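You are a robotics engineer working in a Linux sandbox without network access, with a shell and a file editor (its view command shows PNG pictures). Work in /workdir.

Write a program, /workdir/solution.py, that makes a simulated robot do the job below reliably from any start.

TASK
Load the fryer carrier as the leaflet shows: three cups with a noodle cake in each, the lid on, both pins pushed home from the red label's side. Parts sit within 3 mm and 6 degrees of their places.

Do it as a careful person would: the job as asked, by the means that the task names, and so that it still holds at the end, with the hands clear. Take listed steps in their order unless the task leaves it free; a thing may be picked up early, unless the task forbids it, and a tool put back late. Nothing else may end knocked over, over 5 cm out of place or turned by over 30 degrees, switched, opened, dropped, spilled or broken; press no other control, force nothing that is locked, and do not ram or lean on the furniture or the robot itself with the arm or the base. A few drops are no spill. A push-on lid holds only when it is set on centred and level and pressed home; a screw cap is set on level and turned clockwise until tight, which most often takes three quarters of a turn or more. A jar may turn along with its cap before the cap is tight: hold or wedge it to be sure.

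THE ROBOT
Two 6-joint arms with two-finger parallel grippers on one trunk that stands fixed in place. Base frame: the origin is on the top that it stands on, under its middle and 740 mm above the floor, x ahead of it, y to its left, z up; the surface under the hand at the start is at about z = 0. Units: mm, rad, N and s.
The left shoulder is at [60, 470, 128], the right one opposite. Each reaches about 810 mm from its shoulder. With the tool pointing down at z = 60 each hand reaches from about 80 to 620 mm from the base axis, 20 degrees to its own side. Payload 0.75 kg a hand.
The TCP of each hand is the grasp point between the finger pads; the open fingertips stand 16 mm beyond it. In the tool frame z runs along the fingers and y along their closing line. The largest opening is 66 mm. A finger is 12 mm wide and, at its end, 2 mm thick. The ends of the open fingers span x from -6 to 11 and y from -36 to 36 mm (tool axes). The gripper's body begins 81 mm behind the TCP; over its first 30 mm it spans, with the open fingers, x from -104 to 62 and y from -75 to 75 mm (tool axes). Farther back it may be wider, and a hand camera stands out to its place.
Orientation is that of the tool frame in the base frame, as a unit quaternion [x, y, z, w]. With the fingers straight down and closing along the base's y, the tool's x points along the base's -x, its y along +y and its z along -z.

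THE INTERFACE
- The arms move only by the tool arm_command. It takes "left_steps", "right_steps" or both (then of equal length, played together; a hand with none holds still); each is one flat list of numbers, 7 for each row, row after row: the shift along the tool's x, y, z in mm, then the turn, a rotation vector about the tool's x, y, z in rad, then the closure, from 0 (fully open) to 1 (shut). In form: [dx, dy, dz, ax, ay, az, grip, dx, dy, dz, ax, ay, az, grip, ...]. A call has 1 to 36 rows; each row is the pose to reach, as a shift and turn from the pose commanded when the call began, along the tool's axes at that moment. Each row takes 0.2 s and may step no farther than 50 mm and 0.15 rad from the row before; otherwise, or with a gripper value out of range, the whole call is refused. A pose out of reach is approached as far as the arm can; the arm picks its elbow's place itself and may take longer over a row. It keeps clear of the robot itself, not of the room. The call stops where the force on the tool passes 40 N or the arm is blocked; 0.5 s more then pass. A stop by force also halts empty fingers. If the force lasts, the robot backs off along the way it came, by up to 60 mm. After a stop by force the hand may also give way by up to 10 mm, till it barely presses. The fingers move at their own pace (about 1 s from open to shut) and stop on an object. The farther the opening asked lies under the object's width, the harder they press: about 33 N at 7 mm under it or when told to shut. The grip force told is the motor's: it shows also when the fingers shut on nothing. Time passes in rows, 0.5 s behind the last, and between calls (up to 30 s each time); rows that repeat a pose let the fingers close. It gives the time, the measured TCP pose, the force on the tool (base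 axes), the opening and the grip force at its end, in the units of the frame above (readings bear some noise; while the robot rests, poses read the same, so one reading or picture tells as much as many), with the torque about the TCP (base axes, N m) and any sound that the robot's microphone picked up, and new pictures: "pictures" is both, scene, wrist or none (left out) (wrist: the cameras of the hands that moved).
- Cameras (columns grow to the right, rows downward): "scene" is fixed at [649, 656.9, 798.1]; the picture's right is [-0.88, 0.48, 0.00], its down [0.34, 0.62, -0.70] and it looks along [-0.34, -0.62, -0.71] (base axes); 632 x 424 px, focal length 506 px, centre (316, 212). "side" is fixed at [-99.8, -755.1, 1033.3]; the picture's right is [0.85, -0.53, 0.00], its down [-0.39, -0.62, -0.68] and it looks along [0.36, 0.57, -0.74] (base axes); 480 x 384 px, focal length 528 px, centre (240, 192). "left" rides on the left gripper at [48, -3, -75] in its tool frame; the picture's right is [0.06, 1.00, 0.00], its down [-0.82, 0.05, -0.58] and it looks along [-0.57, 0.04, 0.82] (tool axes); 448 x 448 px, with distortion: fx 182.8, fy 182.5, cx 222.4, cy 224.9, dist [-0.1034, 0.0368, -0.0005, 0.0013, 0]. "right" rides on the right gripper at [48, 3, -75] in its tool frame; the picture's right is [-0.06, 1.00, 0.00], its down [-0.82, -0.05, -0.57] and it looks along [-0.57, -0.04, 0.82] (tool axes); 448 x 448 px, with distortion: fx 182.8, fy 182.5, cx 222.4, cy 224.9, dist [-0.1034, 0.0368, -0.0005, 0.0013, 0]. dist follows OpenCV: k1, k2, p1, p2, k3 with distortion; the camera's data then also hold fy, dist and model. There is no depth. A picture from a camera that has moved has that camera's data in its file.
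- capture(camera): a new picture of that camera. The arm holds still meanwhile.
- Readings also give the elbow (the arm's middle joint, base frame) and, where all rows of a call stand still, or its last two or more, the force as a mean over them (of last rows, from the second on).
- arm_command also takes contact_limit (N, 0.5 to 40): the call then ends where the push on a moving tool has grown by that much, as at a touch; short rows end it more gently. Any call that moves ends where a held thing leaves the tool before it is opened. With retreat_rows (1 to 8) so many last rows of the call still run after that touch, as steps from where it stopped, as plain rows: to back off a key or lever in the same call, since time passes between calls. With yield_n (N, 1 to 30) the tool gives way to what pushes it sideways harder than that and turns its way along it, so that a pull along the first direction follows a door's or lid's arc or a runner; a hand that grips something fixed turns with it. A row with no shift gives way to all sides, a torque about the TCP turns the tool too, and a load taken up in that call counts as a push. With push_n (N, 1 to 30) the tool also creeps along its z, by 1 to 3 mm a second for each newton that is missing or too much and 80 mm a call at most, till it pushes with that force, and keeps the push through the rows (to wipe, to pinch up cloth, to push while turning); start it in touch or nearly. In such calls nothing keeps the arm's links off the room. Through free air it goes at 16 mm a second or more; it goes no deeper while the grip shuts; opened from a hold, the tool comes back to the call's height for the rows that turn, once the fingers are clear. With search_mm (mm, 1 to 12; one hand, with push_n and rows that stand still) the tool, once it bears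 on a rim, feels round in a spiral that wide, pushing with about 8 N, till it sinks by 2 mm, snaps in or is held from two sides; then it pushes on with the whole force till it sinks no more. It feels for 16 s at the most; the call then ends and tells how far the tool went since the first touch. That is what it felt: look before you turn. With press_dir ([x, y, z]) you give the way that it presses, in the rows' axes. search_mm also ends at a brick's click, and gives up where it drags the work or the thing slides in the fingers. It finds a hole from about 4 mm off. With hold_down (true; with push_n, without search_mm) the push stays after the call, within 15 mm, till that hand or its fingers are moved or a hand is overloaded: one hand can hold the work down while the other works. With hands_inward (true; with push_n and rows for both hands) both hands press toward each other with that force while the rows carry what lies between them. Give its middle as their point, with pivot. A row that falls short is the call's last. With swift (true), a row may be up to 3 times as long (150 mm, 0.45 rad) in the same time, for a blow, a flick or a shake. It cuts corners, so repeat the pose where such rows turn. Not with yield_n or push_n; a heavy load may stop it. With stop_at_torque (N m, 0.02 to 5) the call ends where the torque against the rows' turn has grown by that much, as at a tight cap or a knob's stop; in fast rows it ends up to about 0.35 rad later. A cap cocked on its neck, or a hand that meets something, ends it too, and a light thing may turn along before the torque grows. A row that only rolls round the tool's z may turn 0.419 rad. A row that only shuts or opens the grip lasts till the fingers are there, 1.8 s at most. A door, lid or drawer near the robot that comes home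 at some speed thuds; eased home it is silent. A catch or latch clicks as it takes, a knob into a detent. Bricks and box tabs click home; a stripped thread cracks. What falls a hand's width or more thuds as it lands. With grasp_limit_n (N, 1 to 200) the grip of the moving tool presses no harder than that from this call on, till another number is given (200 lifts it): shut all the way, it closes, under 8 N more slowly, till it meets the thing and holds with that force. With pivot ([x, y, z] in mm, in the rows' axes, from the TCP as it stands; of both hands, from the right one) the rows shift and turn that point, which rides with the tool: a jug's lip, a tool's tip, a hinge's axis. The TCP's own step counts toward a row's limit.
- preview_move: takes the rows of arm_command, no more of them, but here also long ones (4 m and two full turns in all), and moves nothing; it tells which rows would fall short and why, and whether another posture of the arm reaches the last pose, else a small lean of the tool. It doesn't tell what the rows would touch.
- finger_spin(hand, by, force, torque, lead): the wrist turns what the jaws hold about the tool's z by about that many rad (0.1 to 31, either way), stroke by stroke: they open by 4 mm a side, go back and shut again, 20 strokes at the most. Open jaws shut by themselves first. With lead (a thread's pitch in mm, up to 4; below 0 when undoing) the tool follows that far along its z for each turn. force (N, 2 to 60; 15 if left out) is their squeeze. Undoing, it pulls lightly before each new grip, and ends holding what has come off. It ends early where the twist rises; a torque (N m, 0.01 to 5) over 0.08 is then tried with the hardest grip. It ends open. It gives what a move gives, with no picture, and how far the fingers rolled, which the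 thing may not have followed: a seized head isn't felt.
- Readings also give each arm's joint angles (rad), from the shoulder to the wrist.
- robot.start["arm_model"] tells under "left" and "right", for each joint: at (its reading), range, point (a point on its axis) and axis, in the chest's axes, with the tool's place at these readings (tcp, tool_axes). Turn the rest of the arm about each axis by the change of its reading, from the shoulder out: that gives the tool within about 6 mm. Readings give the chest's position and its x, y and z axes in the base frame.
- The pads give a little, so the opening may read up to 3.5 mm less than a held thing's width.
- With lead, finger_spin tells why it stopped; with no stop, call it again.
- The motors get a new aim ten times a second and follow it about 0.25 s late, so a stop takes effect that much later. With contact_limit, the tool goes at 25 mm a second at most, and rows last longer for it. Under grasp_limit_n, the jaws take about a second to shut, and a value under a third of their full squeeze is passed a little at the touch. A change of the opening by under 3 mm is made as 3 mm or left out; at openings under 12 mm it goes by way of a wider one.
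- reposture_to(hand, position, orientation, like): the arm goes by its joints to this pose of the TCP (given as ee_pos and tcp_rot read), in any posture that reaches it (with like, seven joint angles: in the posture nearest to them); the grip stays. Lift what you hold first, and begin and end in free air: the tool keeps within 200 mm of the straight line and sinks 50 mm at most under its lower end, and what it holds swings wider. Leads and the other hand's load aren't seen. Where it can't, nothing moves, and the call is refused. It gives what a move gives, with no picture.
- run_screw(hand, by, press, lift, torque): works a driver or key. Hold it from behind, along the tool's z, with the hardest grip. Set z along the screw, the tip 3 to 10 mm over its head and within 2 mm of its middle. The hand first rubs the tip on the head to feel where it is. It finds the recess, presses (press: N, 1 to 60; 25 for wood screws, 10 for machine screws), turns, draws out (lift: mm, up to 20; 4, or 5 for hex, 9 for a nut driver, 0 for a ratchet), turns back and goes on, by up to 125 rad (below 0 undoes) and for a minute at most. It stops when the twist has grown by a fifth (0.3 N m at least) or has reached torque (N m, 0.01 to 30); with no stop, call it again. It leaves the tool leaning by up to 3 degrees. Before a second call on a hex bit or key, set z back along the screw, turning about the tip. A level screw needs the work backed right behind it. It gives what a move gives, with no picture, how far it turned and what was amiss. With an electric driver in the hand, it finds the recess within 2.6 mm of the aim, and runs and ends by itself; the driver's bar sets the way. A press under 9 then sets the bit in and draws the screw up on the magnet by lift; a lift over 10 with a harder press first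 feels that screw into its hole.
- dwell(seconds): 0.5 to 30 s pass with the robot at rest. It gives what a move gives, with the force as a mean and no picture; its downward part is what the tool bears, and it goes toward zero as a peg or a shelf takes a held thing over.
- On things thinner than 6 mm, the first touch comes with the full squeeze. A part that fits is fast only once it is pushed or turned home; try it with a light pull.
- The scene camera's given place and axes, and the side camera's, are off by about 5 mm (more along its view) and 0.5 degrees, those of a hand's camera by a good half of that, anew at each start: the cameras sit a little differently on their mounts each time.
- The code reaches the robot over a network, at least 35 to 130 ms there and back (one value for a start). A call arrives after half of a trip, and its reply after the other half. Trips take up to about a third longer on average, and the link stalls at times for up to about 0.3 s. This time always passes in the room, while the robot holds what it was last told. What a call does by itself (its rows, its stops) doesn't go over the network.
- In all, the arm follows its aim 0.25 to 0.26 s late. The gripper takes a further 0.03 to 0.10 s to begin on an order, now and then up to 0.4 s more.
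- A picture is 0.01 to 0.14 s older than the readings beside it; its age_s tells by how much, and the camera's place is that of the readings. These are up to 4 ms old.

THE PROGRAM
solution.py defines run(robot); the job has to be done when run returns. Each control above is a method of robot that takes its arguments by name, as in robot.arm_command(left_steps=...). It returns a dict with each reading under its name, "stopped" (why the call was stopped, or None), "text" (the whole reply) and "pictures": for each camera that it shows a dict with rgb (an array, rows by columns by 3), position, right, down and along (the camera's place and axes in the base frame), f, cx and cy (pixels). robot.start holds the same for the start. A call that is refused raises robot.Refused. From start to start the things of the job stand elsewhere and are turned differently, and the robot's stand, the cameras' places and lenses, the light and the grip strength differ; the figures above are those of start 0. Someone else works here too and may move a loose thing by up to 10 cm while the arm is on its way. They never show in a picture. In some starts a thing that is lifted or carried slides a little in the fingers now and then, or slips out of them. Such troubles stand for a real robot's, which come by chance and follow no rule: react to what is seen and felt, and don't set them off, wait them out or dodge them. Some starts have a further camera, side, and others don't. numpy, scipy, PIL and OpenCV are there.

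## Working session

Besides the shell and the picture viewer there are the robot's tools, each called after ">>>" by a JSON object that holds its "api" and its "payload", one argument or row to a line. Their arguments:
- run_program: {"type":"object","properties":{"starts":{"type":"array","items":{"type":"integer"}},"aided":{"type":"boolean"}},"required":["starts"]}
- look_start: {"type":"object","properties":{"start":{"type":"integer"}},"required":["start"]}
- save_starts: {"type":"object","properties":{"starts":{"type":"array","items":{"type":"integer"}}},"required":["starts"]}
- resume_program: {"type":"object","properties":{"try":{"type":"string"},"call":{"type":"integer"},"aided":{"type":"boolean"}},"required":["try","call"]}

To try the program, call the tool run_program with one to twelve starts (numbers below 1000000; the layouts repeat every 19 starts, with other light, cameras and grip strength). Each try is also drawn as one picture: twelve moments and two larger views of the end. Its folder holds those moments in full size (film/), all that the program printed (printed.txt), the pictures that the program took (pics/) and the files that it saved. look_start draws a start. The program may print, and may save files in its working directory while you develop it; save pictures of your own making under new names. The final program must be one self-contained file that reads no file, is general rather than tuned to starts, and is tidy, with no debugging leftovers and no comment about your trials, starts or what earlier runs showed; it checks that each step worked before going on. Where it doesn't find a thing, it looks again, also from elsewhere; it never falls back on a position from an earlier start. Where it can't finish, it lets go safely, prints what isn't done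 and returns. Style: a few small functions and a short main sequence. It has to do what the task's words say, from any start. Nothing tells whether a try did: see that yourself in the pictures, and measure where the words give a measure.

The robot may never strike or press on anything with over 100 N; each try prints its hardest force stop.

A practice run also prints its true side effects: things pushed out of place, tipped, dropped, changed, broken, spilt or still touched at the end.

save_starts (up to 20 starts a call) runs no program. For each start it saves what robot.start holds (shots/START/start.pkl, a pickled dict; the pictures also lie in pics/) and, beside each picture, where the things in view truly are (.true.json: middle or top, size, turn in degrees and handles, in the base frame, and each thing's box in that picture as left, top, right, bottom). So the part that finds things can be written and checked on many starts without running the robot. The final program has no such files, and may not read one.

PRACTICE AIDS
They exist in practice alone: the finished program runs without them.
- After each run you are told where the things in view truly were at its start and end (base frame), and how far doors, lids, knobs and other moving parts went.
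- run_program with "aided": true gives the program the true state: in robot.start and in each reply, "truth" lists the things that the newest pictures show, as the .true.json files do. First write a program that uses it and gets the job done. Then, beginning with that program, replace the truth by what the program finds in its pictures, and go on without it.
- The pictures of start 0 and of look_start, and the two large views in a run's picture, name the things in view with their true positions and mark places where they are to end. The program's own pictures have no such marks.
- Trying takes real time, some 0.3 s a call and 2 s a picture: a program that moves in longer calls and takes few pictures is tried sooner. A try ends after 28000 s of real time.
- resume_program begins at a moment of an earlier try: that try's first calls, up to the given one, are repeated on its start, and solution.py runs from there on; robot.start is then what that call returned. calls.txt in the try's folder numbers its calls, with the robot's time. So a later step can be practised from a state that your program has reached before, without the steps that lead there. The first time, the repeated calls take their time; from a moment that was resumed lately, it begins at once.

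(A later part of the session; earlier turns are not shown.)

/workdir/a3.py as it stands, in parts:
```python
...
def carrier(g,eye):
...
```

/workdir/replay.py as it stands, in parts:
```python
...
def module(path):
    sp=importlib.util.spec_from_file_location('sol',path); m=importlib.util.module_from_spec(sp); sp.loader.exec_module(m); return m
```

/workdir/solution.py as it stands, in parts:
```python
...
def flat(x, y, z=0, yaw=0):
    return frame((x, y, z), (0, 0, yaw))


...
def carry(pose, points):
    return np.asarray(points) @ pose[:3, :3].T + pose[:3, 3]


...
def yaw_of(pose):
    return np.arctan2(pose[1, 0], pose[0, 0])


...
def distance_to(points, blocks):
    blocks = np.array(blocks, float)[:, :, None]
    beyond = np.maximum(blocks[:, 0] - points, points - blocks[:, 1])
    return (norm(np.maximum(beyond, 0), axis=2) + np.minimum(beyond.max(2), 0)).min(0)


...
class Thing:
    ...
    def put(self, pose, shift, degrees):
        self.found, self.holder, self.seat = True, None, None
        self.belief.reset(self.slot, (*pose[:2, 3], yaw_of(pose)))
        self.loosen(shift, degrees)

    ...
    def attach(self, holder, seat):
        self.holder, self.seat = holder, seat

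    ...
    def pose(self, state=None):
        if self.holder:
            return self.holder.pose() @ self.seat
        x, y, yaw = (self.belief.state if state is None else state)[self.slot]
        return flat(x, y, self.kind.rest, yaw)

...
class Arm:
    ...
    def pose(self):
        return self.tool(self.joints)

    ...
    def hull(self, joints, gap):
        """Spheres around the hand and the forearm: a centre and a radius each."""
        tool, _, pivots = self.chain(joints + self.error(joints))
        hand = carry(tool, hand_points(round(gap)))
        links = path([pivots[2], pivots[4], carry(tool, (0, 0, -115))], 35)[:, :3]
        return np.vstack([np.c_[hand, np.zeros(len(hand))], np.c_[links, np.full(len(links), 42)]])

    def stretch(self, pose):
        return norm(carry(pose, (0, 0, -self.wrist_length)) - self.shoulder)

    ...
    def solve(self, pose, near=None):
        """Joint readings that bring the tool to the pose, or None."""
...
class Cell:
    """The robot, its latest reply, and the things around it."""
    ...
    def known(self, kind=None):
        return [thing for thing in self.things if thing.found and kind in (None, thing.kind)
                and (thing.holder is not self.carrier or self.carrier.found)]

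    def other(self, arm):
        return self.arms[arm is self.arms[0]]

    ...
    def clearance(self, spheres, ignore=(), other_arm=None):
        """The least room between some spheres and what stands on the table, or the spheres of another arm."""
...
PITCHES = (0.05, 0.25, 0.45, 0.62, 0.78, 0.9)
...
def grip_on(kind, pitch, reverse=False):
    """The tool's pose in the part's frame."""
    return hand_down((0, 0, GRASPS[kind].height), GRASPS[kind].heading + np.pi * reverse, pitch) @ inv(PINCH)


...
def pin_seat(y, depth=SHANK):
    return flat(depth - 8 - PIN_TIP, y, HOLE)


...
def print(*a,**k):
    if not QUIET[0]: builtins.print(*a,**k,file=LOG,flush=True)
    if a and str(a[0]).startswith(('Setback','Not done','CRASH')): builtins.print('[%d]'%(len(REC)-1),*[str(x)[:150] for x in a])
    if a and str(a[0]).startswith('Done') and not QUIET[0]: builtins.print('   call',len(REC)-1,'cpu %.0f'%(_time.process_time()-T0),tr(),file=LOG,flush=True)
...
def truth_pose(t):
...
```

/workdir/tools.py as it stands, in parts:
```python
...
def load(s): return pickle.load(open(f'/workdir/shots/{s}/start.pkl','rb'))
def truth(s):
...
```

```bash
cd /workdir && cat dev.py build.sh plan_test.py replay.py rv.py tools.py; cat resume.txt; ls runs; ls shots | head -30; ls shots/0 shots/0/pics
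```

```text
# ---- development aids
import pickle, time as _time, builtins, sys, os, inspect
REC=[]; OVER=[0]; QUIET=[False]; MOVES=[]; CAMS={}; TRUTH=[None]; CELL=[None]
LOG=open('log.txt','w'); T0=_time.process_time()
def print(*a,**k):
    if not QUIET[0]: builtins.print(*a,**k,file=LOG,flush=True)
    if a and str(a[0]).startswith(('Setback','Not done','CRASH')): builtins.print('[%d]'%(len(REC)-1),*[str(x)[:150] for x in a])
    if a and str(a[0]).startswith('Done') and not QUIET[0]: builtins.print('   call',len(REC)-1,'cpu %.0f'%(_time.process_time()-T0),tr(),file=LOG,flush=True)
def tr(): return ' '.join('%s(%d,%d,%d|%d,%d)'%(t['name'][-4:].strip(),*t['centre'],t['yaw'],t['tilt']) for t in TRUTH[0] or [] if t['centre'][2]>24 and 'leaf' not in t['name'])
class Tap:
    def __init__(s,robot):
        s.robot=robot; s.start=robot.start; s.Refused=robot.Refused; s.n=0; s.pre=[]
        if robot.start.get('time_s',1)>0.01 and os.path.exists('/workdir/resume.txt'):
            run,n=open('/workdir/resume.txt').read().split()
            s.pre=pickle.load(open(f'/workdir/runs/{run}/rec.pkl','rb'))[:int(n)+1]; s.start=s.pre[0][2]
        REC.append(('start',{},s.start)); TRUTH[0]=s.start.get('truth')
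    def __getattr__(s,name):
        f=getattr(s.robot,name)
        def call(**k):
            s.n+=1; QUIET[0]=s.n<len(s.pre)
            if QUIET[0]: assert s.pre[s.n][0]==name,('desync',s.n)
            r=s.pre[s.n][2] if QUIET[0] else f(**k); REC.append((name,k,r))
            if r.get('truth') and r.get('pictures'): TRUTH[0]=r['truth']
            x=[l[:200] for l in r['text'].split('\n') if not l.startswith(('left_','right_','chest','time','truth','left joints','right joints','pictures','stops so far','taken'))]
            if x or r['stopped']: print('   [%d]'%s.n,x or r['stopped'])
            return r
        return call
np.set_printoptions(precision=1,suppress=True,linewidth=200)
def show(e): return '%s %s'%(np.round(e[:3],1),np.round(np.degrees(e[3:]),1))
_follow=Arm.follow
def follow_logged(self,course,**k):
    q0,p0=self.joints,self.play.copy()
    try: _follow(self,course,**k)
    finally: MOVES.append((len(REC)-1,self.side,q0,p0,np.array(course),self.joints,self.softness(self.joints)))
Arm.follow=follow_logged
_settle=Arm.settle
def settle_logged(self,pose,*a,**k):
    n=len(REC); r=_settle(self,pose,*a,**k); print('  settle',r,len(REC)-n,show(gap_between(self.pose(),pose))); return r
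Arm.settle=settle_logged
_fing=Arm.set_fingers
def fing_logged(self,o,*a):
    _fing(self,o,*a)
    if o==0 or abs(self.gap-o)>2: print('  fingers [%d]'%(len(REC)-1),self.side,o,self.gap,self.cell.reply[self.side+'_finger_force'])
Arm.set_fingers=fing_logged
_lower=lower
def lower(arm,pose,*a):
    n=len(REC); r=_lower(arm,pose,*a); print('  lower [%d]'%(len(REC)-1),r,len(REC)-n,show(gap_between(arm.pose(),pose)),arm.cell.reply[arm.side+'_force']); return r
_pick=pick
def pick(cell,plan):
    g=plan.thing.pose()@plan.grip
    print('PICK [%d]'%(len(REC)-1),plan.thing.kind.name,plan.arm.side,'cost %.1f'%plan.cost,g[:3,3],'pitch %.2f'%np.arccos(-g[2,2]),plan.arm.solve(g)); return _pick(cell,plan)
_capture=Cell.capture
def capture_logged(self,c):
    v=_capture(self,c); v.call=len(REC)-1; return v
Cell.capture=capture_logged
_fit=View.fit
def fit_logged(self,outline_at,layer,guess,cov):
    f=_fit(self,outline_at,layer,guess,cov)
    fr=sys._getframe(1); th=fr.f_locals.get('thing'); name=th.kind.name if th else '-'
    cam=self.camera(); OVER[0]+=1; call=getattr(self,'call',0); CAMS[call]=cam
    print('  fit %d [%d] %s %s %.2f len %d moved %s at %s'%(OVER[0],call,fr.f_code.co_name[:4],name,f.score,f.length,show(gap_between(cam@f.pose,cam@guess)),np.round((cam@f.pose)[:3,3],1)))
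    if QUIET[0]: return f
    im=cv2.resize(self.picture['rgb'],None,fx=2,fy=2,interpolation=cv2.INTER_CUBIC)
    o=outline_at(f.pose); X=carry(f.pose,o[:,:3])
    for u in self.project(X[self.shows(X)]): cv2.circle(im,tuple(int(v) for v in np.round(u*2+.5)),1,(255,0,255),-1)
    cv2.putText(im,'%d %s %.2f'%(OVER[0],name,f.score),(5,25),0,.8,(255,255,0),2)
    os.makedirs('ov',exist_ok=True); cv2.imwrite('ov/%03d.jpg'%OVER[0],im[:700,:,::-1] if self.arm else im[:,:,::-1],[1,80])
    return f
View.fit=fit_logged
def truth_pose(t):
    n=t['name']; c=np.array(t['centre']); a=np.radians(t['yaw'])
    if 'fryer' in n: return CARRIER,flat(c[0],c[1],0,a+np.pi/2)@flat(-74.5,0)
    if 'cup' in n: return CUP,flat(c[0],c[1],c[2]-23)
    if 'noodle' in n: return CAKE,flat(c[0],c[1],c[2]-18)
    if 'lid' in n: return LID,flat(c[0],c[1],c[2]-15.5,a+np.pi/2)
    if 'pin' in n: return PIN,flat(c[0],c[1],c[2],a+np.pi/2)@flat(-17,0)
    if 'dish' in n: return DISH,flat(c[0],c[1],0,a+np.pi/2)
    if 'leaflet' in n: return LEAFLET,flat(c[0],c[1],0,a+np.pi/2)
    return None,None
if os.path.exists('/workdir/stub_identify'):
    def identify(cell,views,kinds=None):
        T=[t for v in views for t in REC[v.call][2].get('truth',[])]
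        for t in T[::-1]:
            k,p=truth_pose(t)
            free=[x for x in cell.things if x.kind is k and not x.found]
            if k in kinds and free and p[2,3]<12 and all(norm((o.pose()-p)[:2,3])>20 for o in cell.known(k)): free[0].put(p,4,3)
_run=run
_cell=Cell.__init__
def cell_init(self,r): _cell(self,r); CELL[0]=self
Cell.__init__=cell_init
def run(robot):
    try: _run(Tap(robot))
    except Exception:
        import traceback; print('CRASH'); print(traceback.format_exc()); raise
    finally:
        pickle.dump(REC,open('rec.pkl','wb')); pickle.dump((MOVES,CAMS,CELL[0].belief.state),open('moves.pkl','wb'))
#!/bin/bash
cd /workdir; cat src/p*.py "$@" > solution.py; python3 -c "import ast;ast.parse(open('solution.py').read())"
import sys,time; from replay import *; from tools import *
os.chdir('/tmp'); m=module('/workdir/solution.py')
for s in map(int,sys.argv[1:]):
    class Rb: start=load(s)
    cell=m.Cell(Rb); t0=time.time()
    for t in truth(s):
        k,p=m.truth_pose(t); f=[x for x in cell.things if x.kind is k and not x.found]
        if f: f[0].put(p,1,1)
    out=[]; C=cell.carrier.pose()
    def do(kind,seat,arms,final):
        loose=[t for t in cell.known(kind) if not t.holder]
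        if not loose: out.append('NONE'); return
        pl=min((m.plan_move(cell,t,t.pose(),C@seat,arms) for t in loose),key=lambda p:p.cost); txt=''
        if not pl.arm:
            try: pl,spot=m.plan_relay(cell,loose,C@seat,arms)
            except m.Setback: out.append(kind.name+':FAIL'); return
            txt='(%s%.0f>%d,%d)'%(pl.arm.side[0],pl.cost,*spot[:2,3]); pl.thing.put(spot,1,1); pl=m.plan_move(cell,pl.thing,spot,C@seat,arms)
        out.append('%s:%s%s%.1f/%.1f'%(kind.name[:3],txt,pl.arm.side[0],pl.cost,np.arccos(-pl.grip[2,2]))); pl.thing.attach(cell.carrier,final); return pl
    for y in m.WELLS: do(m.CUP,m.flat(0,y,m.FLOOR),cell.arms,m.flat(0,y,m.FLOOR))
    for y in m.WELLS: do(m.CAKE,m.flat(0,y,m.FLOOR+28),cell.arms,m.flat(0,y,m.FLOOR+3))
    do(m.LID,m.flat(0,0,m.RIM),cell.arms,m.flat(0,0,m.RIM))
    for y in m.POSTS:
        try: pu=m.choose_pusher(cell,y)
        except m.Setback: out.append('NOPUSHER'); continue
        pl=do(m.PIN,m.pin_seat(y,22),[pu],m.pin_seat(y))
        if pl: c,g=m.best_brace(cell,cell.other(pu),y,pu,pl.grip); out.append('b%.1f/%.1f'%(c,np.arccos(-g[2,2])))
    print(s,' '.join(out),'%.0fs'%(time.time()-t0),flush=True)
import pickle,sys,io,contextlib,importlib.util,os,numpy as np
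class Replay:
    Refused=RuntimeError
    def __init__(s,R): s.R=R; s.k=0; s.start=R[0][2]
    def __getattr__(s,n):
        def call(**k):
            s.k+=1; assert s.R[s.k][0]==n,(s.k,n,s.R[s.k][0]); return s.R[s.k][2]
        return call
def module(path):
    sp=importlib.util.spec_from_file_location('sol',path); m=importlib.util.module_from_spec(sp); sp.loader.exec_module(m); return m
import sys,pickle,numpy as np,cv2
from tools import *
def rec(run): return pickle.load(open(f'/workdir/runs/{run}/rec.pkl','rb'))
if __name__=='__main__':
    R=rec(sys.argv[1]); ims=[]
    for k in sys.argv[2:]:
        n,a,r=R[int(k)]
        for c,p in r['pictures'].items():
            im=p['rgb'].copy()
            if c in('left','right'): im=up(im[90:340,80:370],1.6)
            cv2.putText(im,f'{k} {c}',(4,16),0,.5,(255,255,0),1); ims.append(im)
    save('v/r.png',grid(ims,3))
import pickle, json, numpy as np, cv2
def load(s): return pickle.load(open(f'/workdir/shots/{s}/start.pkl','rb'))
def truth(s):
    T={}
    out=[]
    for c in ['scene','side','left','right']:
        try: t=json.load(open(f'/workdir/shots/{s}/pics/000_{c}.true.json'))['things']
        except FileNotFoundError: continue
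        for a in t:
            k=(a['name'],tuple(a['centre']))
            if k not in T: T[k]=a; out.append(a)
    return out
def save(p,rgb): cv2.imwrite(p,cv2.cvtColor(np.ascontiguousarray(rgb),cv2.COLOR_RGB2BGR))
def up(im,k): return cv2.resize(im,None,fx=k,fy=k,interpolation=cv2.INTER_CUBIC)
def grid(ims,n):
    h=max(i.shape[0] for i in ims); w=max(i.shape[1] for i in ims)
    rows=(len(ims)+n-1)//n
    G=np.zeros((rows*h,n*w,3),np.uint8)
    for k,i in enumerate(ims): G[k//n*h:k//n*h+i.shape[0],k%n*w:k%n*w+i.shape[1]]=i
    return G
008_start0 221
002_start2
003_start0
004_start0
004_start10
004_start11
005_start0
006_start0
007_start0
008_start0
009_start0
0
1
10
11
12
13
14
15
16
17
18
2
3
4
5
6
7
8
9
shots/0:
pics
start.pkl

shots/0/pics:
000_left.json
000_left.png
000_left.true.json
000_right.json
000_right.png
000_right.true.json
000_scene.json
000_scene.png
000_scene.true.json
000_side.json
000_side.png
000_side.true.json
```

```bash
cd /workdir && cat exp.py | head -220
```

```text
def calibrate(cell, arm):
    cell.take_turn(arm)
    centre = cell.carrier.pose()[:3, 3]
    bearing = arm.bearing(centre)
    out = np.array((np.cos(bearing), np.sin(bearing), 0))
    reach = norm((centre - arm.shoulder)[:2])
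    for back, aside, height, yaw, pitch in ((30, 0, 200, 0, 0), (10, 30, 150, 1.2, 0), (10, -30, 150, -1.2, 0), (110, 0, 145, 0, 0.3), (50, 0, 145, 0.4, -0.1)):
        point = arm.shoulder * (1, 1, 0) + out * min(reach - back, 570 - back) + aside * np.cross((0, 0, 1), out) + (0, 0, height)
        cell.travel(arm, hand_down(point, bearing + yaw, pitch))
        cell.observe(cell.capture(arm), cell.carrier, 1, 0.5)
    x=cell.belief.state[arm.slot]; print(arm.side,np.degrees(x[:15]),x[15:18])

def pick(cell, arm, thing, grasp, force, opening=OPEN):
    cell.take_turn(arm)
    cell.travel(arm, raised(grasp(), CRUISE - grasp()[2, 3]))
    if opening != arm.opening: arm.set_fingers(opening)
    cell.observe(cell.capture(arm), thing, 10, 6)
    top = 55 if thing.kind is not PIN else 40
    arm.slide(raised(grasp(), top), 20)
    if not cell.observe(cell.capture(arm), thing):
        cell.capture('scene')
        c=[truth_pose(t)[1] for t in cell.reply['truth'] if truth_pose(t)[0] is thing.kind]
        c=[p for p in c if all(o is thing or norm((o.pose()-p)[:2,3])>20 for o in cell.things)]
        thing.put(c[0],10,5); print('MOVED'); return pick(cell,arm,thing,grasp,force,opening)
    print('settled',arm.settle(raised(grasp(), top-15), (1.5,1.5,4)))
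    arm.slide(raised(grasp(),8), 12); arm.slide(grasp(), 5)
    print('at grasp',show(gap_between(arm.pose(),grasp())),arm.settle(grasp(),(2,2,2),3),show(gap_between(arm.pose(),grasp())))
    arm.set_fingers(0, force)
    print('gap',arm.gap,cell.reply[arm.side+'_finger_force'])
    arm.send([np.zeros(6)]*2); print('gap',arm.gap,cell.reply[arm.side+'_finger_force'])
    seat = inv(arm.pose()) @ thing.pose()
    seat[1,3]=0
    thing.attach(arm, seat); arm.load = thing
    arm.slide(raised(arm.pose(), 80), 15)
    check(cell,arm,cell.capture(arm))

def check(cell,arm,view):
    thing=arm.load
    pose,score=cell.measure(view,thing,thing.pose(),spread(1.5,1.5))
    print('in hand',show(gap_between(inv(arm.pose())@pose,thing.seat)),arm.gap)
    if score>GOOD: thing.seat=inv(arm.pose())@pose

def place(cell, arm, seat, lift, drop=0, opening=OPEN, aside=0):
    thing=arm.load
    goal=lambda: cell.carrier.pose()@seat@inv(thing.seat)
    a=goal()@flat(0,aside)
    cell.travel(arm, raised(a, CRUISE - goal()[2,3]))
    v=cell.capture(arm); cell.observe(v,cell.carrier); check(cell,arm,v)
    arm.slide(raised(goal(),lift+10),15)
    v=cell.capture(arm); cell.observe(v,cell.carrier); check(cell,arm,v)
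    print('settled',arm.settle(raised(goal(),lift),(.8,.8,3),10),show(gap_between(arm.pose(),goal())))
    arm.slide(raised(goal(),drop),5)
    for _ in range(2):
        if gap_between(arm.pose(),goal())[2]>drop+1.5: print('again',show(gap_between(arm.pose(),goal()))); arm.slide(raised(goal(),drop),5)
    print('placed',show(gap_between(arm.pose(),goal())),cell.reply[arm.side+'_force'])
    cell.capture(arm)
    arm.set_fingers(opening)
    thing.attach(cell.carrier,seat); arm.load=None
    arm.slide(raised(arm.pose(),70),15)
    cell.carrier.loosen(3,1)
    v=cell.capture(arm); cell.observe(v,cell.carrier)
    pose,score=cell.measure(v,thing,thing.pose(),spread(2,2))
    print('seated',show(gap_between(inv(cell.carrier.pose())@pose,seat)))
    tr(cell)

def tr(cell,few=0): print('    T',' '.join('%s(%d,%d,%d|%d,%d)'%(t['name'][-4:],*t['centre'],t['yaw'],t['tilt']) for t in cell.reply['truth'] if t['centre'][2]>24 and 'leaf' not in t['name'] and not(few and t['name'][-4:] not in('rier',' pin'))))

def lock(cell,arm,y):
    pin=arm.load
    goal=lambda out: cell.carrier.pose()@flat(-8-PIN_HEAD-out,y,HOLE)@inv(pin.seat)
    cell.travel(arm,raised(goal(55),CRUISE-goal(0)[2,3]))
    v=cell.capture(arm); cell.observe(v,cell.carrier); check(cell,arm,v)
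    arm.slide(raised(goal(55),25),15)
    v=cell.capture(arm); cell.observe(v,cell.carrier); check(cell,arm,v)
    arm.slide(goal(46),8)
    v=cell.capture(arm); cell.observe(v,cell.carrier); check(cell,arm,v); tr(cell)
    print('settled',arm.settle(goal(38),(1.5,.8,.8),10,carry(pin.seat,(PIN_TIP,0,0))),show(gap_between(arm.pose(),goal(0))))
    v=cell.capture(arm); tr(cell)
    for out in (32,28,26,24,22,20,18,15,12,9,6,4,2,0,0,-1,-2):
        arm.slide(goal(out),3)
        print('out',out,show(gap_between(arm.pose(),goal(0))),cell.reply[arm.side+'_force'],cell.reply[arm.side+'_wrist_torque'],cell.reply['right_force'])
        v=cell.capture(arm); tr(cell,1)
        if cell.reply['stopped']: break
    arm.set_fingers(35); pin.attach(cell.carrier,flat(-8-PIN_HEAD,y,HOLE)); arm.load=None
    arm.slide(raised(arm.pose(),50),10)
    v=cell.capture(arm); tr(cell); cell.observe(v,cell.carrier,10,5)
    pose,score=cell.measure(v,pin,pin.pose(),spread(2,2))
    print('seated',show(gap_between(inv(cell.carrier.pose())@pose,pin.seat)))

def run(robot):
    cell=Cell(robot); left,right=cell.arms
    for t in robot.start['truth']:
        k,p=truth_pose(t)
        if k: cell.add(k,p)
    of=lambda k:[t for t in cell.things if t.kind is k]
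    cell.carrier=of(CARRIER)[0]
    for arm in cell.arms: find_fingers(cell,arm,View(robot.start['pictures'][arm.side],arm))
    calibrate(cell,right); calibrate(cell,left)
    for cup,y in zip(of(CUP),WELLS):
        b=left.bearing(cup.pose()[:3,3]); 
        pick(cell,left,cup,lambda: hand_down(cup.pose()[:3,3]+(0,0,42),b,.12)@flat(-3,0),12)
        place(cell,left,flat(0,y,FLOOR,-1.3-b),21,-1)
    lid=of(LID)[0]
    pick(cell,left,lid,lambda: lid.pose()@hand_down((0,0,26),np.pi/2)@flat(-3,0),30,45)
    place(cell,left,flat(0,0,FLOOR+46,np.pi),31,-1,40,70)
    for pin,y in zip(of(PIN),(112,)):
        pick(cell,left,pin,lambda: pin.pose()@hand_down((0,0,10),0)@flat(-4,0),200,45)
        cell.park(left)
        knob=lambda up: raised(cell.carrier.pose()@flat(0,-14,FLOOR+46)@hand_down((0,0,22),np.pi/2,.7),up)
        cell.travel(right,knob(90)); right.set_fingers(40)
        v=cell.capture(right); cell.observe(v,cell.carrier)
        right.slide(knob(25)); right.settle(knob(15),(1,1,3)); right.slide(knob(0),5); print(show(gap_between(right.pose(),knob(0))))
        right.set_fingers(0); print('HOLD at call',len(REC)-1,right.gap); cell.capture('scene'); tr(cell)
        right.send([np.zeros(6)]*10,push_n=25,hold_down=True,press_dir=list(-right.pose()[2,:3]))
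        print(show(gap_between(right.pose(),knob(0))),cell.reply['right_force']); cell.capture('scene'); tr(cell)
        lock(cell,left,y)
    cell.capture('scene')
    print('CLAMP')
    right.set_fingers(40); right.slide(raised(right.pose(),60),10); cell.park(right)
    y=112; roll=0.11
    spot=lambda up,gap=52: cell.carrier.pose()@frame((8-gap/2,y,70.5+up),(0,-roll,0))@hand_down((0,0,0),-np.pi/2)@frame((-3.5,0,-16))
    cell.travel(left,spot(70)); left.set_fingers(66)
    v=cell.capture(left); cell.observe(v,cell.carrier,5,2)
    left.slide(spot(25)); v=cell.capture(left); cell.observe(v,cell.carrier); tr(cell,1)
    left.settle(spot(12),(1,1,2)); left.slide(spot(3),4); left.settle(spot(0),(1.5,1,.8)); print(show(gap_between(left.pose(),spot(0))))
    cell.capture(left); tr(cell,1)
    for f in (5,8,12,16,20,25,200):
        left.set_fingers(0,f); left.send([np.zeros(6)]*3); print(f,left.gap,cell.reply['left_finger_force'],len(REC)); cell.capture(left); tr(cell,1)
    left.set_fingers(52); left.slide(raised(left.pose(),40),8)
    v=cell.capture(left); tr(cell); cell.observe(v,cell.carrier,10,5)
    pose,score=cell.measure(v,pin,pin.pose(),spread(2,2))
    print('seated',show(gap_between(inv(cell.carrier.pose())@pose,pin.seat)))
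```

View /workdir/start0/pics/000_scene.png

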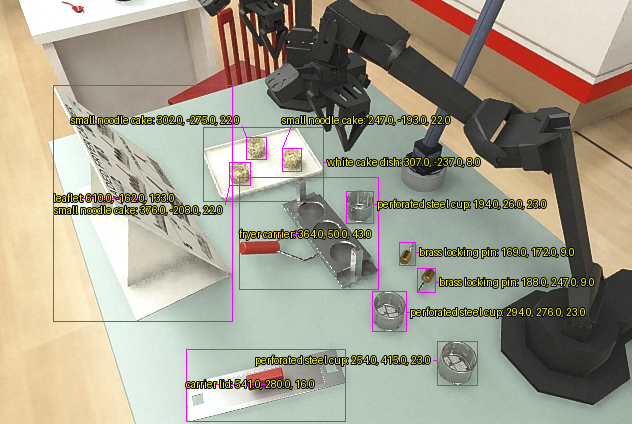

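```bash
cd /workdir && cat > pt2.py <<'E'
import sys,time; from replay import *; from tools import *
os.chdir('/tmp'); m=module('/workdir/solution.py')
from numpy.linalg import inv
for s in map(int,sys.argv[1:]):
    class Rb: start=load(s)
    cell=m.Cell(Rb)
    for t in truth(s):
        k,p=m.truth_pose(t); f=[x for x in cell.things if x.kind is k and not x.found]
        if f: f[0].put(p,1,1)
    C=cell.carrier.pose()
    for c,y in zip(cell.known(m.CUP),m.WELLS): c.attach(cell.carrier,m.flat(0,y,m.FLOOR))
    for c,y in zip(cell.known(m.CAKE),m.WELLS): c.attach(cell.carrier,m.flat(0,y,m.FLOOR+3))
    cell.lid.attach(cell.carrier,m.flat(0,0,m.RIM))
    print('start',s,C[:2,3],np.degrees(m.yaw_of(C)))
    for y in m.POSTS:
        for arm in cell.arms:
            for pitch in m.PITCHES[:4]:
                grip=m.grip_on(m.PIN,pitch); pose=C@m.pin_seat(y,22)@grip
                j=arm.solve(pose)
                if j is None: print(y,arm.side,pitch,'nosol',arm.stretch(pose)); continue
                h=arm.hull(j,36)
                rooms={t.kind.name:round(float((m.distance_to(m.carry(inv(t.pose()),h[:,:3]),t.kind.blocks)-h[:,3]).min()),1) for t in (cell.carrier,cell.lid)}
                o=cell.other(arm); out=[]
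                for p2 in m.PITCHES:
                    g=C@m.flat(0,-14*np.sign(y),m.RIM-4)@m.grip_on(m.LID,p2,y<0)
                    j2=o.solve(g)
                    if j2 is None: out.append('-'); continue
                    h2=o.hull(j2,40)
                    out.append('%.0f/%.0f/%.0f'%(o.stretch(g),cell.clearance(h2,cell.known(m.LID)+cell.known(m.CUP)),cell.clearance(h2,cell.things,h)))
                print(y,arm.side,pitch,'%.0f'%arm.stretch(pose),'%.1f'%cell.clearance(h),rooms,' '.join(out))
E
python3 pt2.py 0 2 6
```

```text
start 0 [289.5  50. ] 0.0
-112 left 0.05 584 5.6 {'carrier': 19.6, 'lid': 5.6} 607/14/-89 643/13/-97 676/12/-93 702/11/-94 - -
-112 left 0.25 571 5.6 {'carrier': 20.9, 'lid': 5.6} 607/14/-71 643/13/-84 676/12/-96 702/11/-100 - -
-112 left 0.45 558 5.8 {'carrier': 21.2, 'lid': 5.8} 607/14/-40 643/13/-50 676/12/-58 702/11/-66 - -
-112 left 0.62 549 6.2 {'carrier': 21.4, 'lid': 6.2} 607/14/-23 643/13/-26 676/12/-30 702/11/-38 - -
-112 right 0.05 474 5.6 {'carrier': 19.6, 'lid': 5.6} 483/14/-28 447/14/-13 412/15/-12 383/9/-0 358/-1/21 342/-1/38
-112 right 0.25 458 5.6 {'carrier': 20.9, 'lid': 5.6} 483/14/-29 447/14/-11 412/15/-11 383/9/-0 358/-1/21 342/-1/37
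-112 right 0.45 442 5.8 {'carrier': 21.2, 'lid': 5.8} 483/14/-29 447/14/-14 412/15/-13 383/9/-1 358/-1/20 342/-1/36
-112 right 0.62 431 6.2 {'carrier': 21.4, 'lid': 6.2} 483/14/-14 447/14/-15 412/15/-15 383/9/-2 358/-1/20 342/-1/36
112 left 0.05 392 5.6 {'carrier': 19.6, 'lid': 5.6} 568/14/-28 531/14/-13 493/15/-12 463/9/-0 436/-1/21 419/-1/38
112 left 0.25 371 5.6 {'carrier': 20.9, 'lid': 5.6} 568/14/-29 531/14/-11 493/15/-11 463/9/-0 436/-1/21 419/-1/37
112 left 0.45 352 5.8 {'carrier': 21.2, 'lid': 5.8} 568/14/-29 531/14/-14 493/15/-13 463/9/-1 436/-1/20 419/-1/36
112 left 0.62 337 6.2 {'carrier': 21.4, 'lid': 6.2} 568/14/-14 531/14/-15 493/15/-15 463/9/-2 436/-1/20 419/-1/36
112 right 0.05 677 -1.7 {'carrier': 16.8, 'lid': -1.7} 520/14/-50 554/14/-58 585/14/-78 610/13/-86 630/11/-89 643/9/-87
112 right 0.25 665 -0.8 {'carrier': 17.4, 'lid': -0.8} 520/14/-53 554/14/-55 585/14/-58 610/13/-67 630/11/-72 643/9/-78
112 right 0.45 655 -0.0 {'carrier': 18.0, 'lid': -0.0} 520/14/-38 554/14/-30 585/14/-29 610/13/-39 630/11/-45 643/9/-51
112 right 0.62 647 0.6 {'carrier': 18.7, 'lid': 0.6} 520/14/-25 554/14/-13 585/14/-11 610/13/-13 630/11/-17 643/9/-23
start 2 [359.2 144.5] -175.00000000000003
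-112 left 0.05 419 5.6 {'carrier': 19.6, 'lid': 5.6} 681/9/-12 646/12/-17 611/14/-9 584/9/-0 560/-1/21 544/-1/38
-112 left 0.25 449 5.6 {'carrier': 20.9, 'lid': 5.6} 681/9/-18 646/12/-15 611/14/-10 584/9/-0 560/-1/21 544/-1/37
-112 left 0.45 476 5.8 {'carrier': 21.2, 'lid': 5.8} 681/9/-17 646/12/-15 611/14/-10 584/9/-1 560/-1/20 544/-1/36
-112 left 0.62 497 6.2 {'carrier': 21.4, 'lid': 6.2} 681/9/-15 646/12/-12 611/14/-10 584/9/-2 560/-1/20 544/-1/36
-112 right 0.05 nosol 814.5431164002135
-112 right 0.25 nosol 834.2668262671418
-112 right 0.45 nosol 853.2097248182064
-112 right 0.62 nosol 868.1864692501453
112 left 0.05 577 5.6 {'carrier': 19.6, 'lid': 5.6} 718/13/-55 752/12/-49 - - - -
112 left 0.25 599 4.3 {'carrier': 20.8, 'lid': 4.3} 718/13/-52 752/12/-54 - - - -
112 left 0.45 619 2.3 {'carrier': 21.4, 'lid': 2.3} 718/13/-53 752/12/-39 - - - -
112 left 0.62 636 0.8 {'carrier': 21.9, 'lid': 0.8} 718/13/-38 752/12/-28 - - - -
112 right 0.05 633 4.3 {'carrier': 18.4, 'lid': 4.3} 450/14/-11 419/14/-16 388/15/-4 363/9/19 342/-1/41 329/-1/58
112 right 0.25 658 4.2 {'carrier': 20.6, 'lid': 4.2} 450/14/-18 419/14/-17 388/15/5 363/9/29 342/-1/51 329/-1/60
112 right 0.45 682 2.3 {'carrier': 22.9, 'lid': 2.3} 450/14/-13 419/14/-14 388/15/13 363/9/36 342/-1/58 329/-1/60
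112 right 0.62 701 1.6 {'carrier': 23.6, 'lid': 1.6} 450/14/-10 419/14/-6 388/15/19 363/9/42 342/-1/60 329/-1/60
start 6 [417.7  35.5] 89.0
-112 left 0.05 685 2.8 {'carrier': 17.8, 'lid': 2.8} 625/10/-51 603/13/-51 582/15/-40 566/9/-28 553/-1/-26 544/-1/-18
-112 left 0.25 713 2.6 {'carrier': 20.5, 'lid': 2.6} 625/10/-56 603/13/-52 582/15/-53 566/9/-34 553/-1/-31 544/-1/-29
-112 left 0.45 739 3.8 {'carrier': 22.1, 'lid': 3.8} 625/10/-60 603/13/-61 582/15/-50 566/9/-51 553/-1/-40 544/-1/-37
-112 left 0.62 760 2.3 {'carrier': 22.4, 'lid': 2.3} 625/10/-76 603/13/-69 582/15/-59 566/9/-50 553/-1/-54 544/-1/-50
-112 right 0.05 676 0.2 {'carrier': 15.3, 'lid': 0.2} 568/14/-52 543/14/-52 518/15/-33 499/9/-16 483/-1/-5 473/-1/4
-112 right 0.25 647 2.1 {'carrier': 17.5, 'lid': 2.1} 568/14/-41 543/14/-33 518/15/-16 499/9/-11 483/-1/-10 473/-1/7
-112 right 0.45 618 4.0 {'carrier': 19.4, 'lid': 4.0} 568/14/-26 543/14/-18 518/15/-17 499/9/-11 483/-1/4 473/-1/20
-112 right 0.62 595 5.3 {'carrier': 20.9, 'lid': 5.3} 568/14/-12 543/14/-12 518/15/-13 499/9/-8 483/-1/14 473/-1/31
112 left 0.05 553 5.6 {'carrier': 19.6, 'lid': 5.6} 649/10/-28 672/8/-23 695/6/-23 712/4/-18 727/2/-16 -
112 left 0.25 587 5.5 {'carrier': 20.9, 'lid': 5.5} 649/10/-34 672/8/-17 695/6/-15 712/4/-16 727/2/-16 -
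112 left 0.45 619 3.9 {'carrier': 22.4, 'lid': 3.9} 649/10/-26 672/8/-16 695/6/-14 712/4/-15 727/2/-17 -
112 left 0.62 643 3.4 {'carrier': 23.7, 'lid': 3.4} 649/10/-19 672/8/-16 695/6/-12 712/4/-19 727/2/-15 -
112 right 0.05 549 5.6 {'carrier': 19.6, 'lid': 5.6} 596/14/-28 622/12/-25 647/9/-17 667/7/-18 683/5/-18 694/4/-14
112 right 0.25 512 5.6 {'carrier': 20.9, 'lid': 5.6} 596/14/-33 622/12/-25 647/9/-16 667/7/-15 683/5/-16 694/4/-17
112 right 0.45 475 5.8 {'carrier': 21.2, 'lid': 5.8} 596/14/-29 622/12/-17 647/9/-14 667/7/-16 683/5/-17 694/4/-18
112 right 0.62 445 6.2 {'carrier': 21.4, 'lid': 6.2} 596/14/-12 622/12/-18 647/9/-14 667/7/-16 683/5/-14 694/4/-15
```

```bash
cd /workdir && ls runs/004_start0 runs/009_start0; ls runs/009_start0/film | head -20; cat runs/009_start0/printed.txt | cut -c1-220 | tail -40; grep -il "side effect" -r runs --include=*.txt | head
```

```text
runs/004_start0:
calls.txt
film
film.png
log.pkl
pics
printed.txt
solution.py

runs/009_start0:
calls.txt
film
film.png
log.txt
moves.pkl
ov
pics
printed.txt
rec.pkl
solution.py
00_0s.png
01_29s.png
02_51s.png
03_75s.png
04_95s.png
05_119s.png
06_141s.png
07_177s.png
08_209s.png
09_269s.png
10_300s.png
11_367s.png
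```

```bash
cd /workdir && grep -A45 -n "HOLD" runs/008_start0/printed.txt | cut -c1-200 | head -90; python3 - <<'E'
from tools import *
import numpy as np
for s in range(19):
    T=truth(s); o=[]
    for t in T:
        if 'fryer' in t['name']:
            a=np.radians(t['yaw']+90); c=np.array(t['centre'][:2])-74.5*np.array([np.cos(a),np.sin(a)]); print(s,c.round(),round(np.degrees(a)),end=' ')
    print([(t['name'][-3:],int(t['centre'][0]),int(t['centre'][1]),int(t['yaw']+90)) for t in T if 'pin' in t['name'] or 'lid' in t['name'] or 'leaf' in t['name']])
E
```

```text
0 [290.  50.] 0 [('lid', 541, 280, 255), ('pin', 188, 247, 26), ('pin', 169, 172, 210), ('let', 610, -162, 3)]
1 [327. 127.] -5 [('lid', 522, 368, -81), ('pin', 78, 284, 262), ('pin', 78, 124, 260), ('let', 663, -164, 4)]
2 [359. 144.] 185 [('lid', 512, 251, 21), ('pin', 472, -3, 94), ('pin', 236, -47, 35), ('let', 625, -125, 1)]
3 [355.  19.] -2 [('lid', 583, 311, 132), ('pin', 145, 256, 109), ('pin', 244, -80, 61), ('let', 684, -212, 1)]
4 [268.  46.] 0 [('lid', 469, 435, 55), ('pin', 386, 241, 1), ('pin', 172, 254, -80), ('let', 597, -241, 7)]
5 [354.  -3.] 3 [('lid', 589, 323, 0), ('pin', 230, 371, -72), ('pin', 288, 247, 54), ('let', 675, -181, 1)]
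6 [418.  36.] 89 [('lid', 613, 391, 252), ('pin', 215, 120, 18), ('pin', 240, 35, -5), ('let', 670, -70, 1)]
7 [324.  88.] -1 [('lid', 633, 316, 172), ('pin', 236, 240, 76), ('pin', 130, 197, -78), ('let', 664, -102, -5)]
8 [350.  15.] -2 [('lid', 277, 364, -88), ('pin', 173, -47, 174), ('pin', 262, -33, 107), ('let', 675, -262, -3)]
9 [327. 115.] 6 [('lid', 549, 435, 104), ('pin', 431, 308, 162), ('pin', 157, 205, 33), ('let', 664, -46, 2)]
10 [276.  45.] 2 [('lid', 242, 452, 137), ('pin', 195, 228, 190), ('pin', 171, 84, 227), ('let', 598, -235, 3)]
11 [283.  81.] -9 [('lid', 501, 278, 87), ('pin', 41, 182, -58), ('pin', 163, 19, 53), ('let', 621, -194, -1)]
12 [285.  64.] 4 [('lid', 568, 297, 93), ('pin', 151, 244, -74), ('pin', 112, 36, 170), ('let', 616, -128, 1)]
13 [356.  99.] 1 [('lid', 226, 360, 6), ('pin', 433, 304, 209), ('pin', 199, -76, 267), ('let', 684, -127, 0)]
14 [313.  72.] -1 [('lid', 535, 392, 158), ('pin', 134, -4, 162), ('pin', 402, -126, -28), ('let', 631, -169, -1)]
15 [302.  37.] 0 [('lid', 464, 368, -30), ('pin', 166, 266, 143), ('pin', 107, 10, 47), ('let', 633, -196, -1)]
16 [139. 131.] -11 [('lid', 341, 452, -28), ('pin', 84, 308, 40), ('pin', 29, 184, 253), ('let', 475, -94, 2)]
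17 [335. 114.] 4 [('lid', 418, 438, 169), ('pin', 217, 270, 70), ('pin', 131, 286, -12), ('let', 673, -129, 1)]
18 [361.  31.] 1 [('lid', 385, 255, 266), ('pin', 227, 142, 239), ('pin', 501, -226, -30), ('let', 675, -246, 0)]
```

```bash
cd /workdir && grep -A70 "HOLD" runs/009_start0/log.txt | cut -c1-190 | grep -v " fit " | head -70; echo; grep -A40 "HOLD" runs/008_start0/log.txt | cut -c1-190 | grep -v " fit " | head -5
```

```text
HOLD at call 171 15.6
    T rier(364,50,43|-90,0)  cup(290,-19,31|-145,0)  cup(290,50,31|-155,0)  cup(290,117,31|-7,0)  lid(290,50,70|90,0)  pin(323,467,218|-90,0)
[ 2.7  7.4 -1.1] [ 3.6 -1.  -0.5] [-4.2, -10.5, 27.7]
    T rier(367,56,43|-90,0)  cup(293,-12,31|-145,0)  cup(293,56,31|-155,0)  cup(292,124,31|-7,0)  lid(293,57,69|90,0)  pin(323,467,218|-90,0)
in hand [ 0.2 -0.1 -0.3] [-0.  -0.8 -0.2] 17.5
```

```bash
cd /workdir && grep -A400 "HOLD" runs/009_start0/log.txt | cut -c1-190 | grep -v " fit " | head -70; grep -c . runs/009_start0/log.txt runs/008_start0/log.txt; sed -n '/HOLD/,$p' runs/009_start0/log.txt | cut -c1-170 | grep -v " fit " | head -80
```

```text
runs/009_start0/log.txt:25
runs/008_start0/log.txt:166
```

```bash
cd /workdir && cut -c1-200 runs/009_start0/log.txt; tail -60 runs/008_start0/log.txt | grep -v " fit " | cut -c1-200
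```

```text
  fit 1 [0] find_fingers find_fingers score 0.78 len 380 moved [-1.2 -0.8 -1.1] [-0.2 -0.1 -0.4] at [281.3  66.7 278. ]
  fit 2 [0] find_fingers find_fingers score 0.79 len 403 moved [-3.1 -3.1  1. ] [0.1 0.1 0.1] at [ 270.6 -228.6  304.8]
  fit 63 [229] observe carrier score 0.73 len 533 moved [-0.   1.  -1.2] [ 0.1 -0.1 -0.1] at [299.1  58.9  -1.2]
  fit 64 [231] observe carrier score 0.71 len 560 moved [-0.  -0.6 -0.2] [ 0.  -0.2 -0.2] at [299.3  57.5  -0.2]
    T rier(376,54,43|-93,0)  pin(292,171,67|-91,2)
[ 0.1  0.3 -0.6] [-0.  -0.  -0.2]
    T rier(376,54,43|-93,0)  pin(292,171,67|-91,2)
5 54.0 4.7 238
    T rier(376,54,43|-93,0)  pin(292,171,67|-91,2)
8 52.8 6.9 241
    T rier(376,54,43|-93,0)  pin(293,171,67|-92,2)
12 47.1 8.3 244
    T rier(375,54,43|-93,0)  pin(298,171,67|-92,2)
16 40.7 16.4 247
    T rier(374,55,43|-93,0)  pin(301,170,67|-92,1)
20 40.7 19.8 250
    T rier(374,55,43|-93,0)  pin(301,170,67|-92,1)
25 40.7 19.8 253
    T rier(374,55,43|-93,0)  pin(301,170,67|-92,1)
200 40.3 31.6 256
    T rier(374,55,43|-93,0)  pin(301,170,67|-93,2)
    T rier(374,55,43|-93,0)  cup(296,-10,31|-147,0)  cup(299,58,31|-157,0)  cup(302,126,31|-9,0)  lid(299,58,70|87,0)  pin(301,170,67|-93,2)
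  fit 65 [259] observe carrier score 0.74 len 517 moved [-2.   0.2 -0.3] [ 0.1 -0.1  0.8] at [297.2  58.1  -0.3]
  fit 66 [259] measure pin score 0.71 len 247 moved [-0.2 -0.4  0.6] [-2.6 -0.1  0.9] at [282.7 170.5  68.1]
seated [-0.2 -0.4  0.5] [-2.6 -0.2  0.9]
gap 17.5 33.2
gap 17.5 33.0
in hand [-0.3  0.1 -1.2] [ 0.2 -0.6  0.9] 17.5
[-0.2  0.1  0.5] [ 0.   0.2 -0.1]
HOLD at call 171 15.6
    T rier(364,50,43|-90,0)  cup(290,-19,31|-145,0)  cup(290,50,31|-155,0)  cup(290,117,31|-7,0)  lid(290,50,70|90,0)  pin(323,467,218|-90,0)
[ 2.7  7.4 -1.1] [ 3.6 -1.  -0.5] [-4.2, -10.5, 27.7]
    T rier(367,56,43|-90,0)  cup(293,-12,31|-145,0)  cup(293,56,31|-155,0)  cup(292,124,31|-7,0)  lid(293,57,69|90,0)  pin(323,467,218|-90,0)
in hand [ 0.2 -0.1 -0.3] [-0.  -0.8 -0.2] 17.5
in hand [-0.1  0.   0.1] [-0.3 -0.4  0.4] 17.5
in hand [ 0.  -0.1  0. ] [ 0.1 -0.7  0.5] 17.5
    T rier(367,57,43|-90,0)  cup(293,-11,31|-145,0)  cup(293,57,31|-155,0)  cup(293,125,31|-7,0)  lid(294,58,69|90,0)  pin(245,170,66|-90,1)
settled True [-38.2   0.1  -0.4] [0.1 0.4 0. ]
    T rier(368,57,43|-90,0)  cup(293,-11,31|-145,0)  cup(293,57,31|-155,0)  cup(293,125,31|-7,0)  lid(294,58,69|90,0)  pin(253,169,66|-89,3)
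out 32 [-31.2  -0.4   1.4] [-0.3 -0.1 -0.1] [-8.5, 8.2, -0.2] [0.16, 0.06, 0.04] [-5.7, -14.4, 29.8]
    T rier(368,57,43|-90,0)  pin(259,169,67|-89,2)
out 28 [-30.4  -0.5   0.9] [ 0.2  0.3 -0.3] [-11.3, 9.9, 0.6] [-0.22, -0.27, 0.05] [-5.5, -12.9, 29.2]
    T rier(368,57,43|-90,0)  pin(260,169,68|-90,3)
out 26 [-28.6   0.    0.6] [ 0.3  0.3 -0.2] [-12.1, 9.7, 3.3] [0.21, 0.15, 0.12] [-3.6, -11.5, 29.1]
    T rier(368,57,43|-91,0)  pin(262,170,67|-89,2)
out 24 [-23.    0.    0.2] [-0.2  0.1  0.1] [-13.1, 10.9, 2.4] [0.14, -0.05, 0.05] [-3.7, -9.4, 28.6]
    T rier(369,57,43|-91,0)  pin(268,170,67|-89,2)
out 22 [-21.2   0.5   0.4] [-0.2  0.1  0.2] [-14.7, 10.2, 1.1] [-0.13, -0.06, 0.16] [-4.3, -11.0, 30.0]
    T rier(369,57,43|-91,0)  pin(269,170,67|-89,1)
out 20 [-19.7   0.5  -0.3] [ 0.  -0.2 -0. ] [-12.7, 12.8, 1.6] [-0.25, -0.16, 0.24] [-4.7, -10.9, 30.0]
    T rier(370,57,43|-91,0)  pin(271,170,67|-89,1)
out 18 [-18.5  -0.   -0.1] [ 0.  -0.2  0.1] [-14.6, 12.0, 1.7] [-0.14, -0.1, 0.22] [-4.5, -10.7, 29.9]
    T rier(370,57,43|-91,0)  pin(272,170,67|-89,1)
out 15 [-14.3   0.6  -0.5] [0.2 0.4 0.1] [-14.4, 12.3, 2.5] [-0.21, -0.12, 0.2] [-4.9, -12.4, 30.8]
    T rier(370,57,43|-91,0)  pin(276,170,67|-89,1)
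out 12 [-11.7   0.6  -0.3] [0.1 0.2 0.1] [-14.9, 12.6, 2.3] [0.1, 0.14, 0.18] [-5.7, -12.2, 30.8]
    T rier(370,57,43|-91,0)  pin(279,170,67|-89,1)
out 9 [-7.1  0.4 -0.3] [ 0.2 -0.1 -0.2] [-17.1, 17.2, 3.4] [-0.19, -0.15, 0.18] [-3.0, -8.5, 29.7]
    T rier(371,57,43|-92,0)  pin(283,170,67|-89,0)
out 6 [-5.3  0.7 -0.7] [ 0.2  0.  -0.3] [-18.2, 17.8, 2.7] [-0.19, -0.23, 0.04] [-4.0, -11.7, 30.9]
    T rier(372,56,43|-92,0)  pin(285,171,67|-89,0)
out 4 [-3.5  1.1 -0.5] [ 0.3  0.1 -0.4] [-13.9, 12.4, 6.8] [0.35, 0.45, -0.12] [-3.1, -9.9, 31.6]
    T rier(373,56,43|-92,0)  pin(287,171,67|-90,0)
out 2 [-2.8  1.2 -1.2] [ 0.2  0.2 -0.2] [-19.2, 19.5, 7.0] [0.44, 0.19, -0.18] [-3.6, -10.3, 31.3]
    T rier(374,55,43|-93,0)  pin(288,171,67|-90,1)
out 0 [ 1.   1.  -0.7] [ 0.2  0.  -0.3] [-19.9, 21.7, 0.9] [-0.2, -0.16, -0.11] [-2.1, -10.8, 30.8]
    T rier(375,54,43|-93,0)  pin(291,170,67|-90,1)
out 0 [ 1.4  0.4 -0.1] [ 0.1 -0.  -0.3] [-5.4, 5.3, 2.2] [0.39, 0.39, -0.24] [-2.8, -11.0, 31.6]
    T rier(376,54,43|-93,0)  pin(291,170,67|-90,1)
out -1 [ 2.   0.4 -0.2] [ 0.1 -0.2 -0.2] [-2.8, 3.2, 0.9] [0.34, 0.53, -0.4] [-2.2, -9.2, 30.6]
    T rier(376,54,43|-93,0)  pin(292,170,67|-91,1)
out -2 [ 2.4  0.7 -0.1] [-0.1  0.1  0.1] [-15.6, 19.2, -3.8] [-0.05, -0.09, -0.38] [-1.9, -9.9, 33.0]
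    T rier(376,54,43|-93,0)  pin(292,170,67|-91,1)
    T rier(376,54,43|-93,0)  cup(298,-10,31|-148,0)  cup(302,58,31|-158,0)  cup(305,126,31|-10,0)  lid(302,59,69|87,0)  pin(292,170,67|-91,2)
seated [-12.2  -1.3  -1.5] [-1.4 -0.5  1.7]
```

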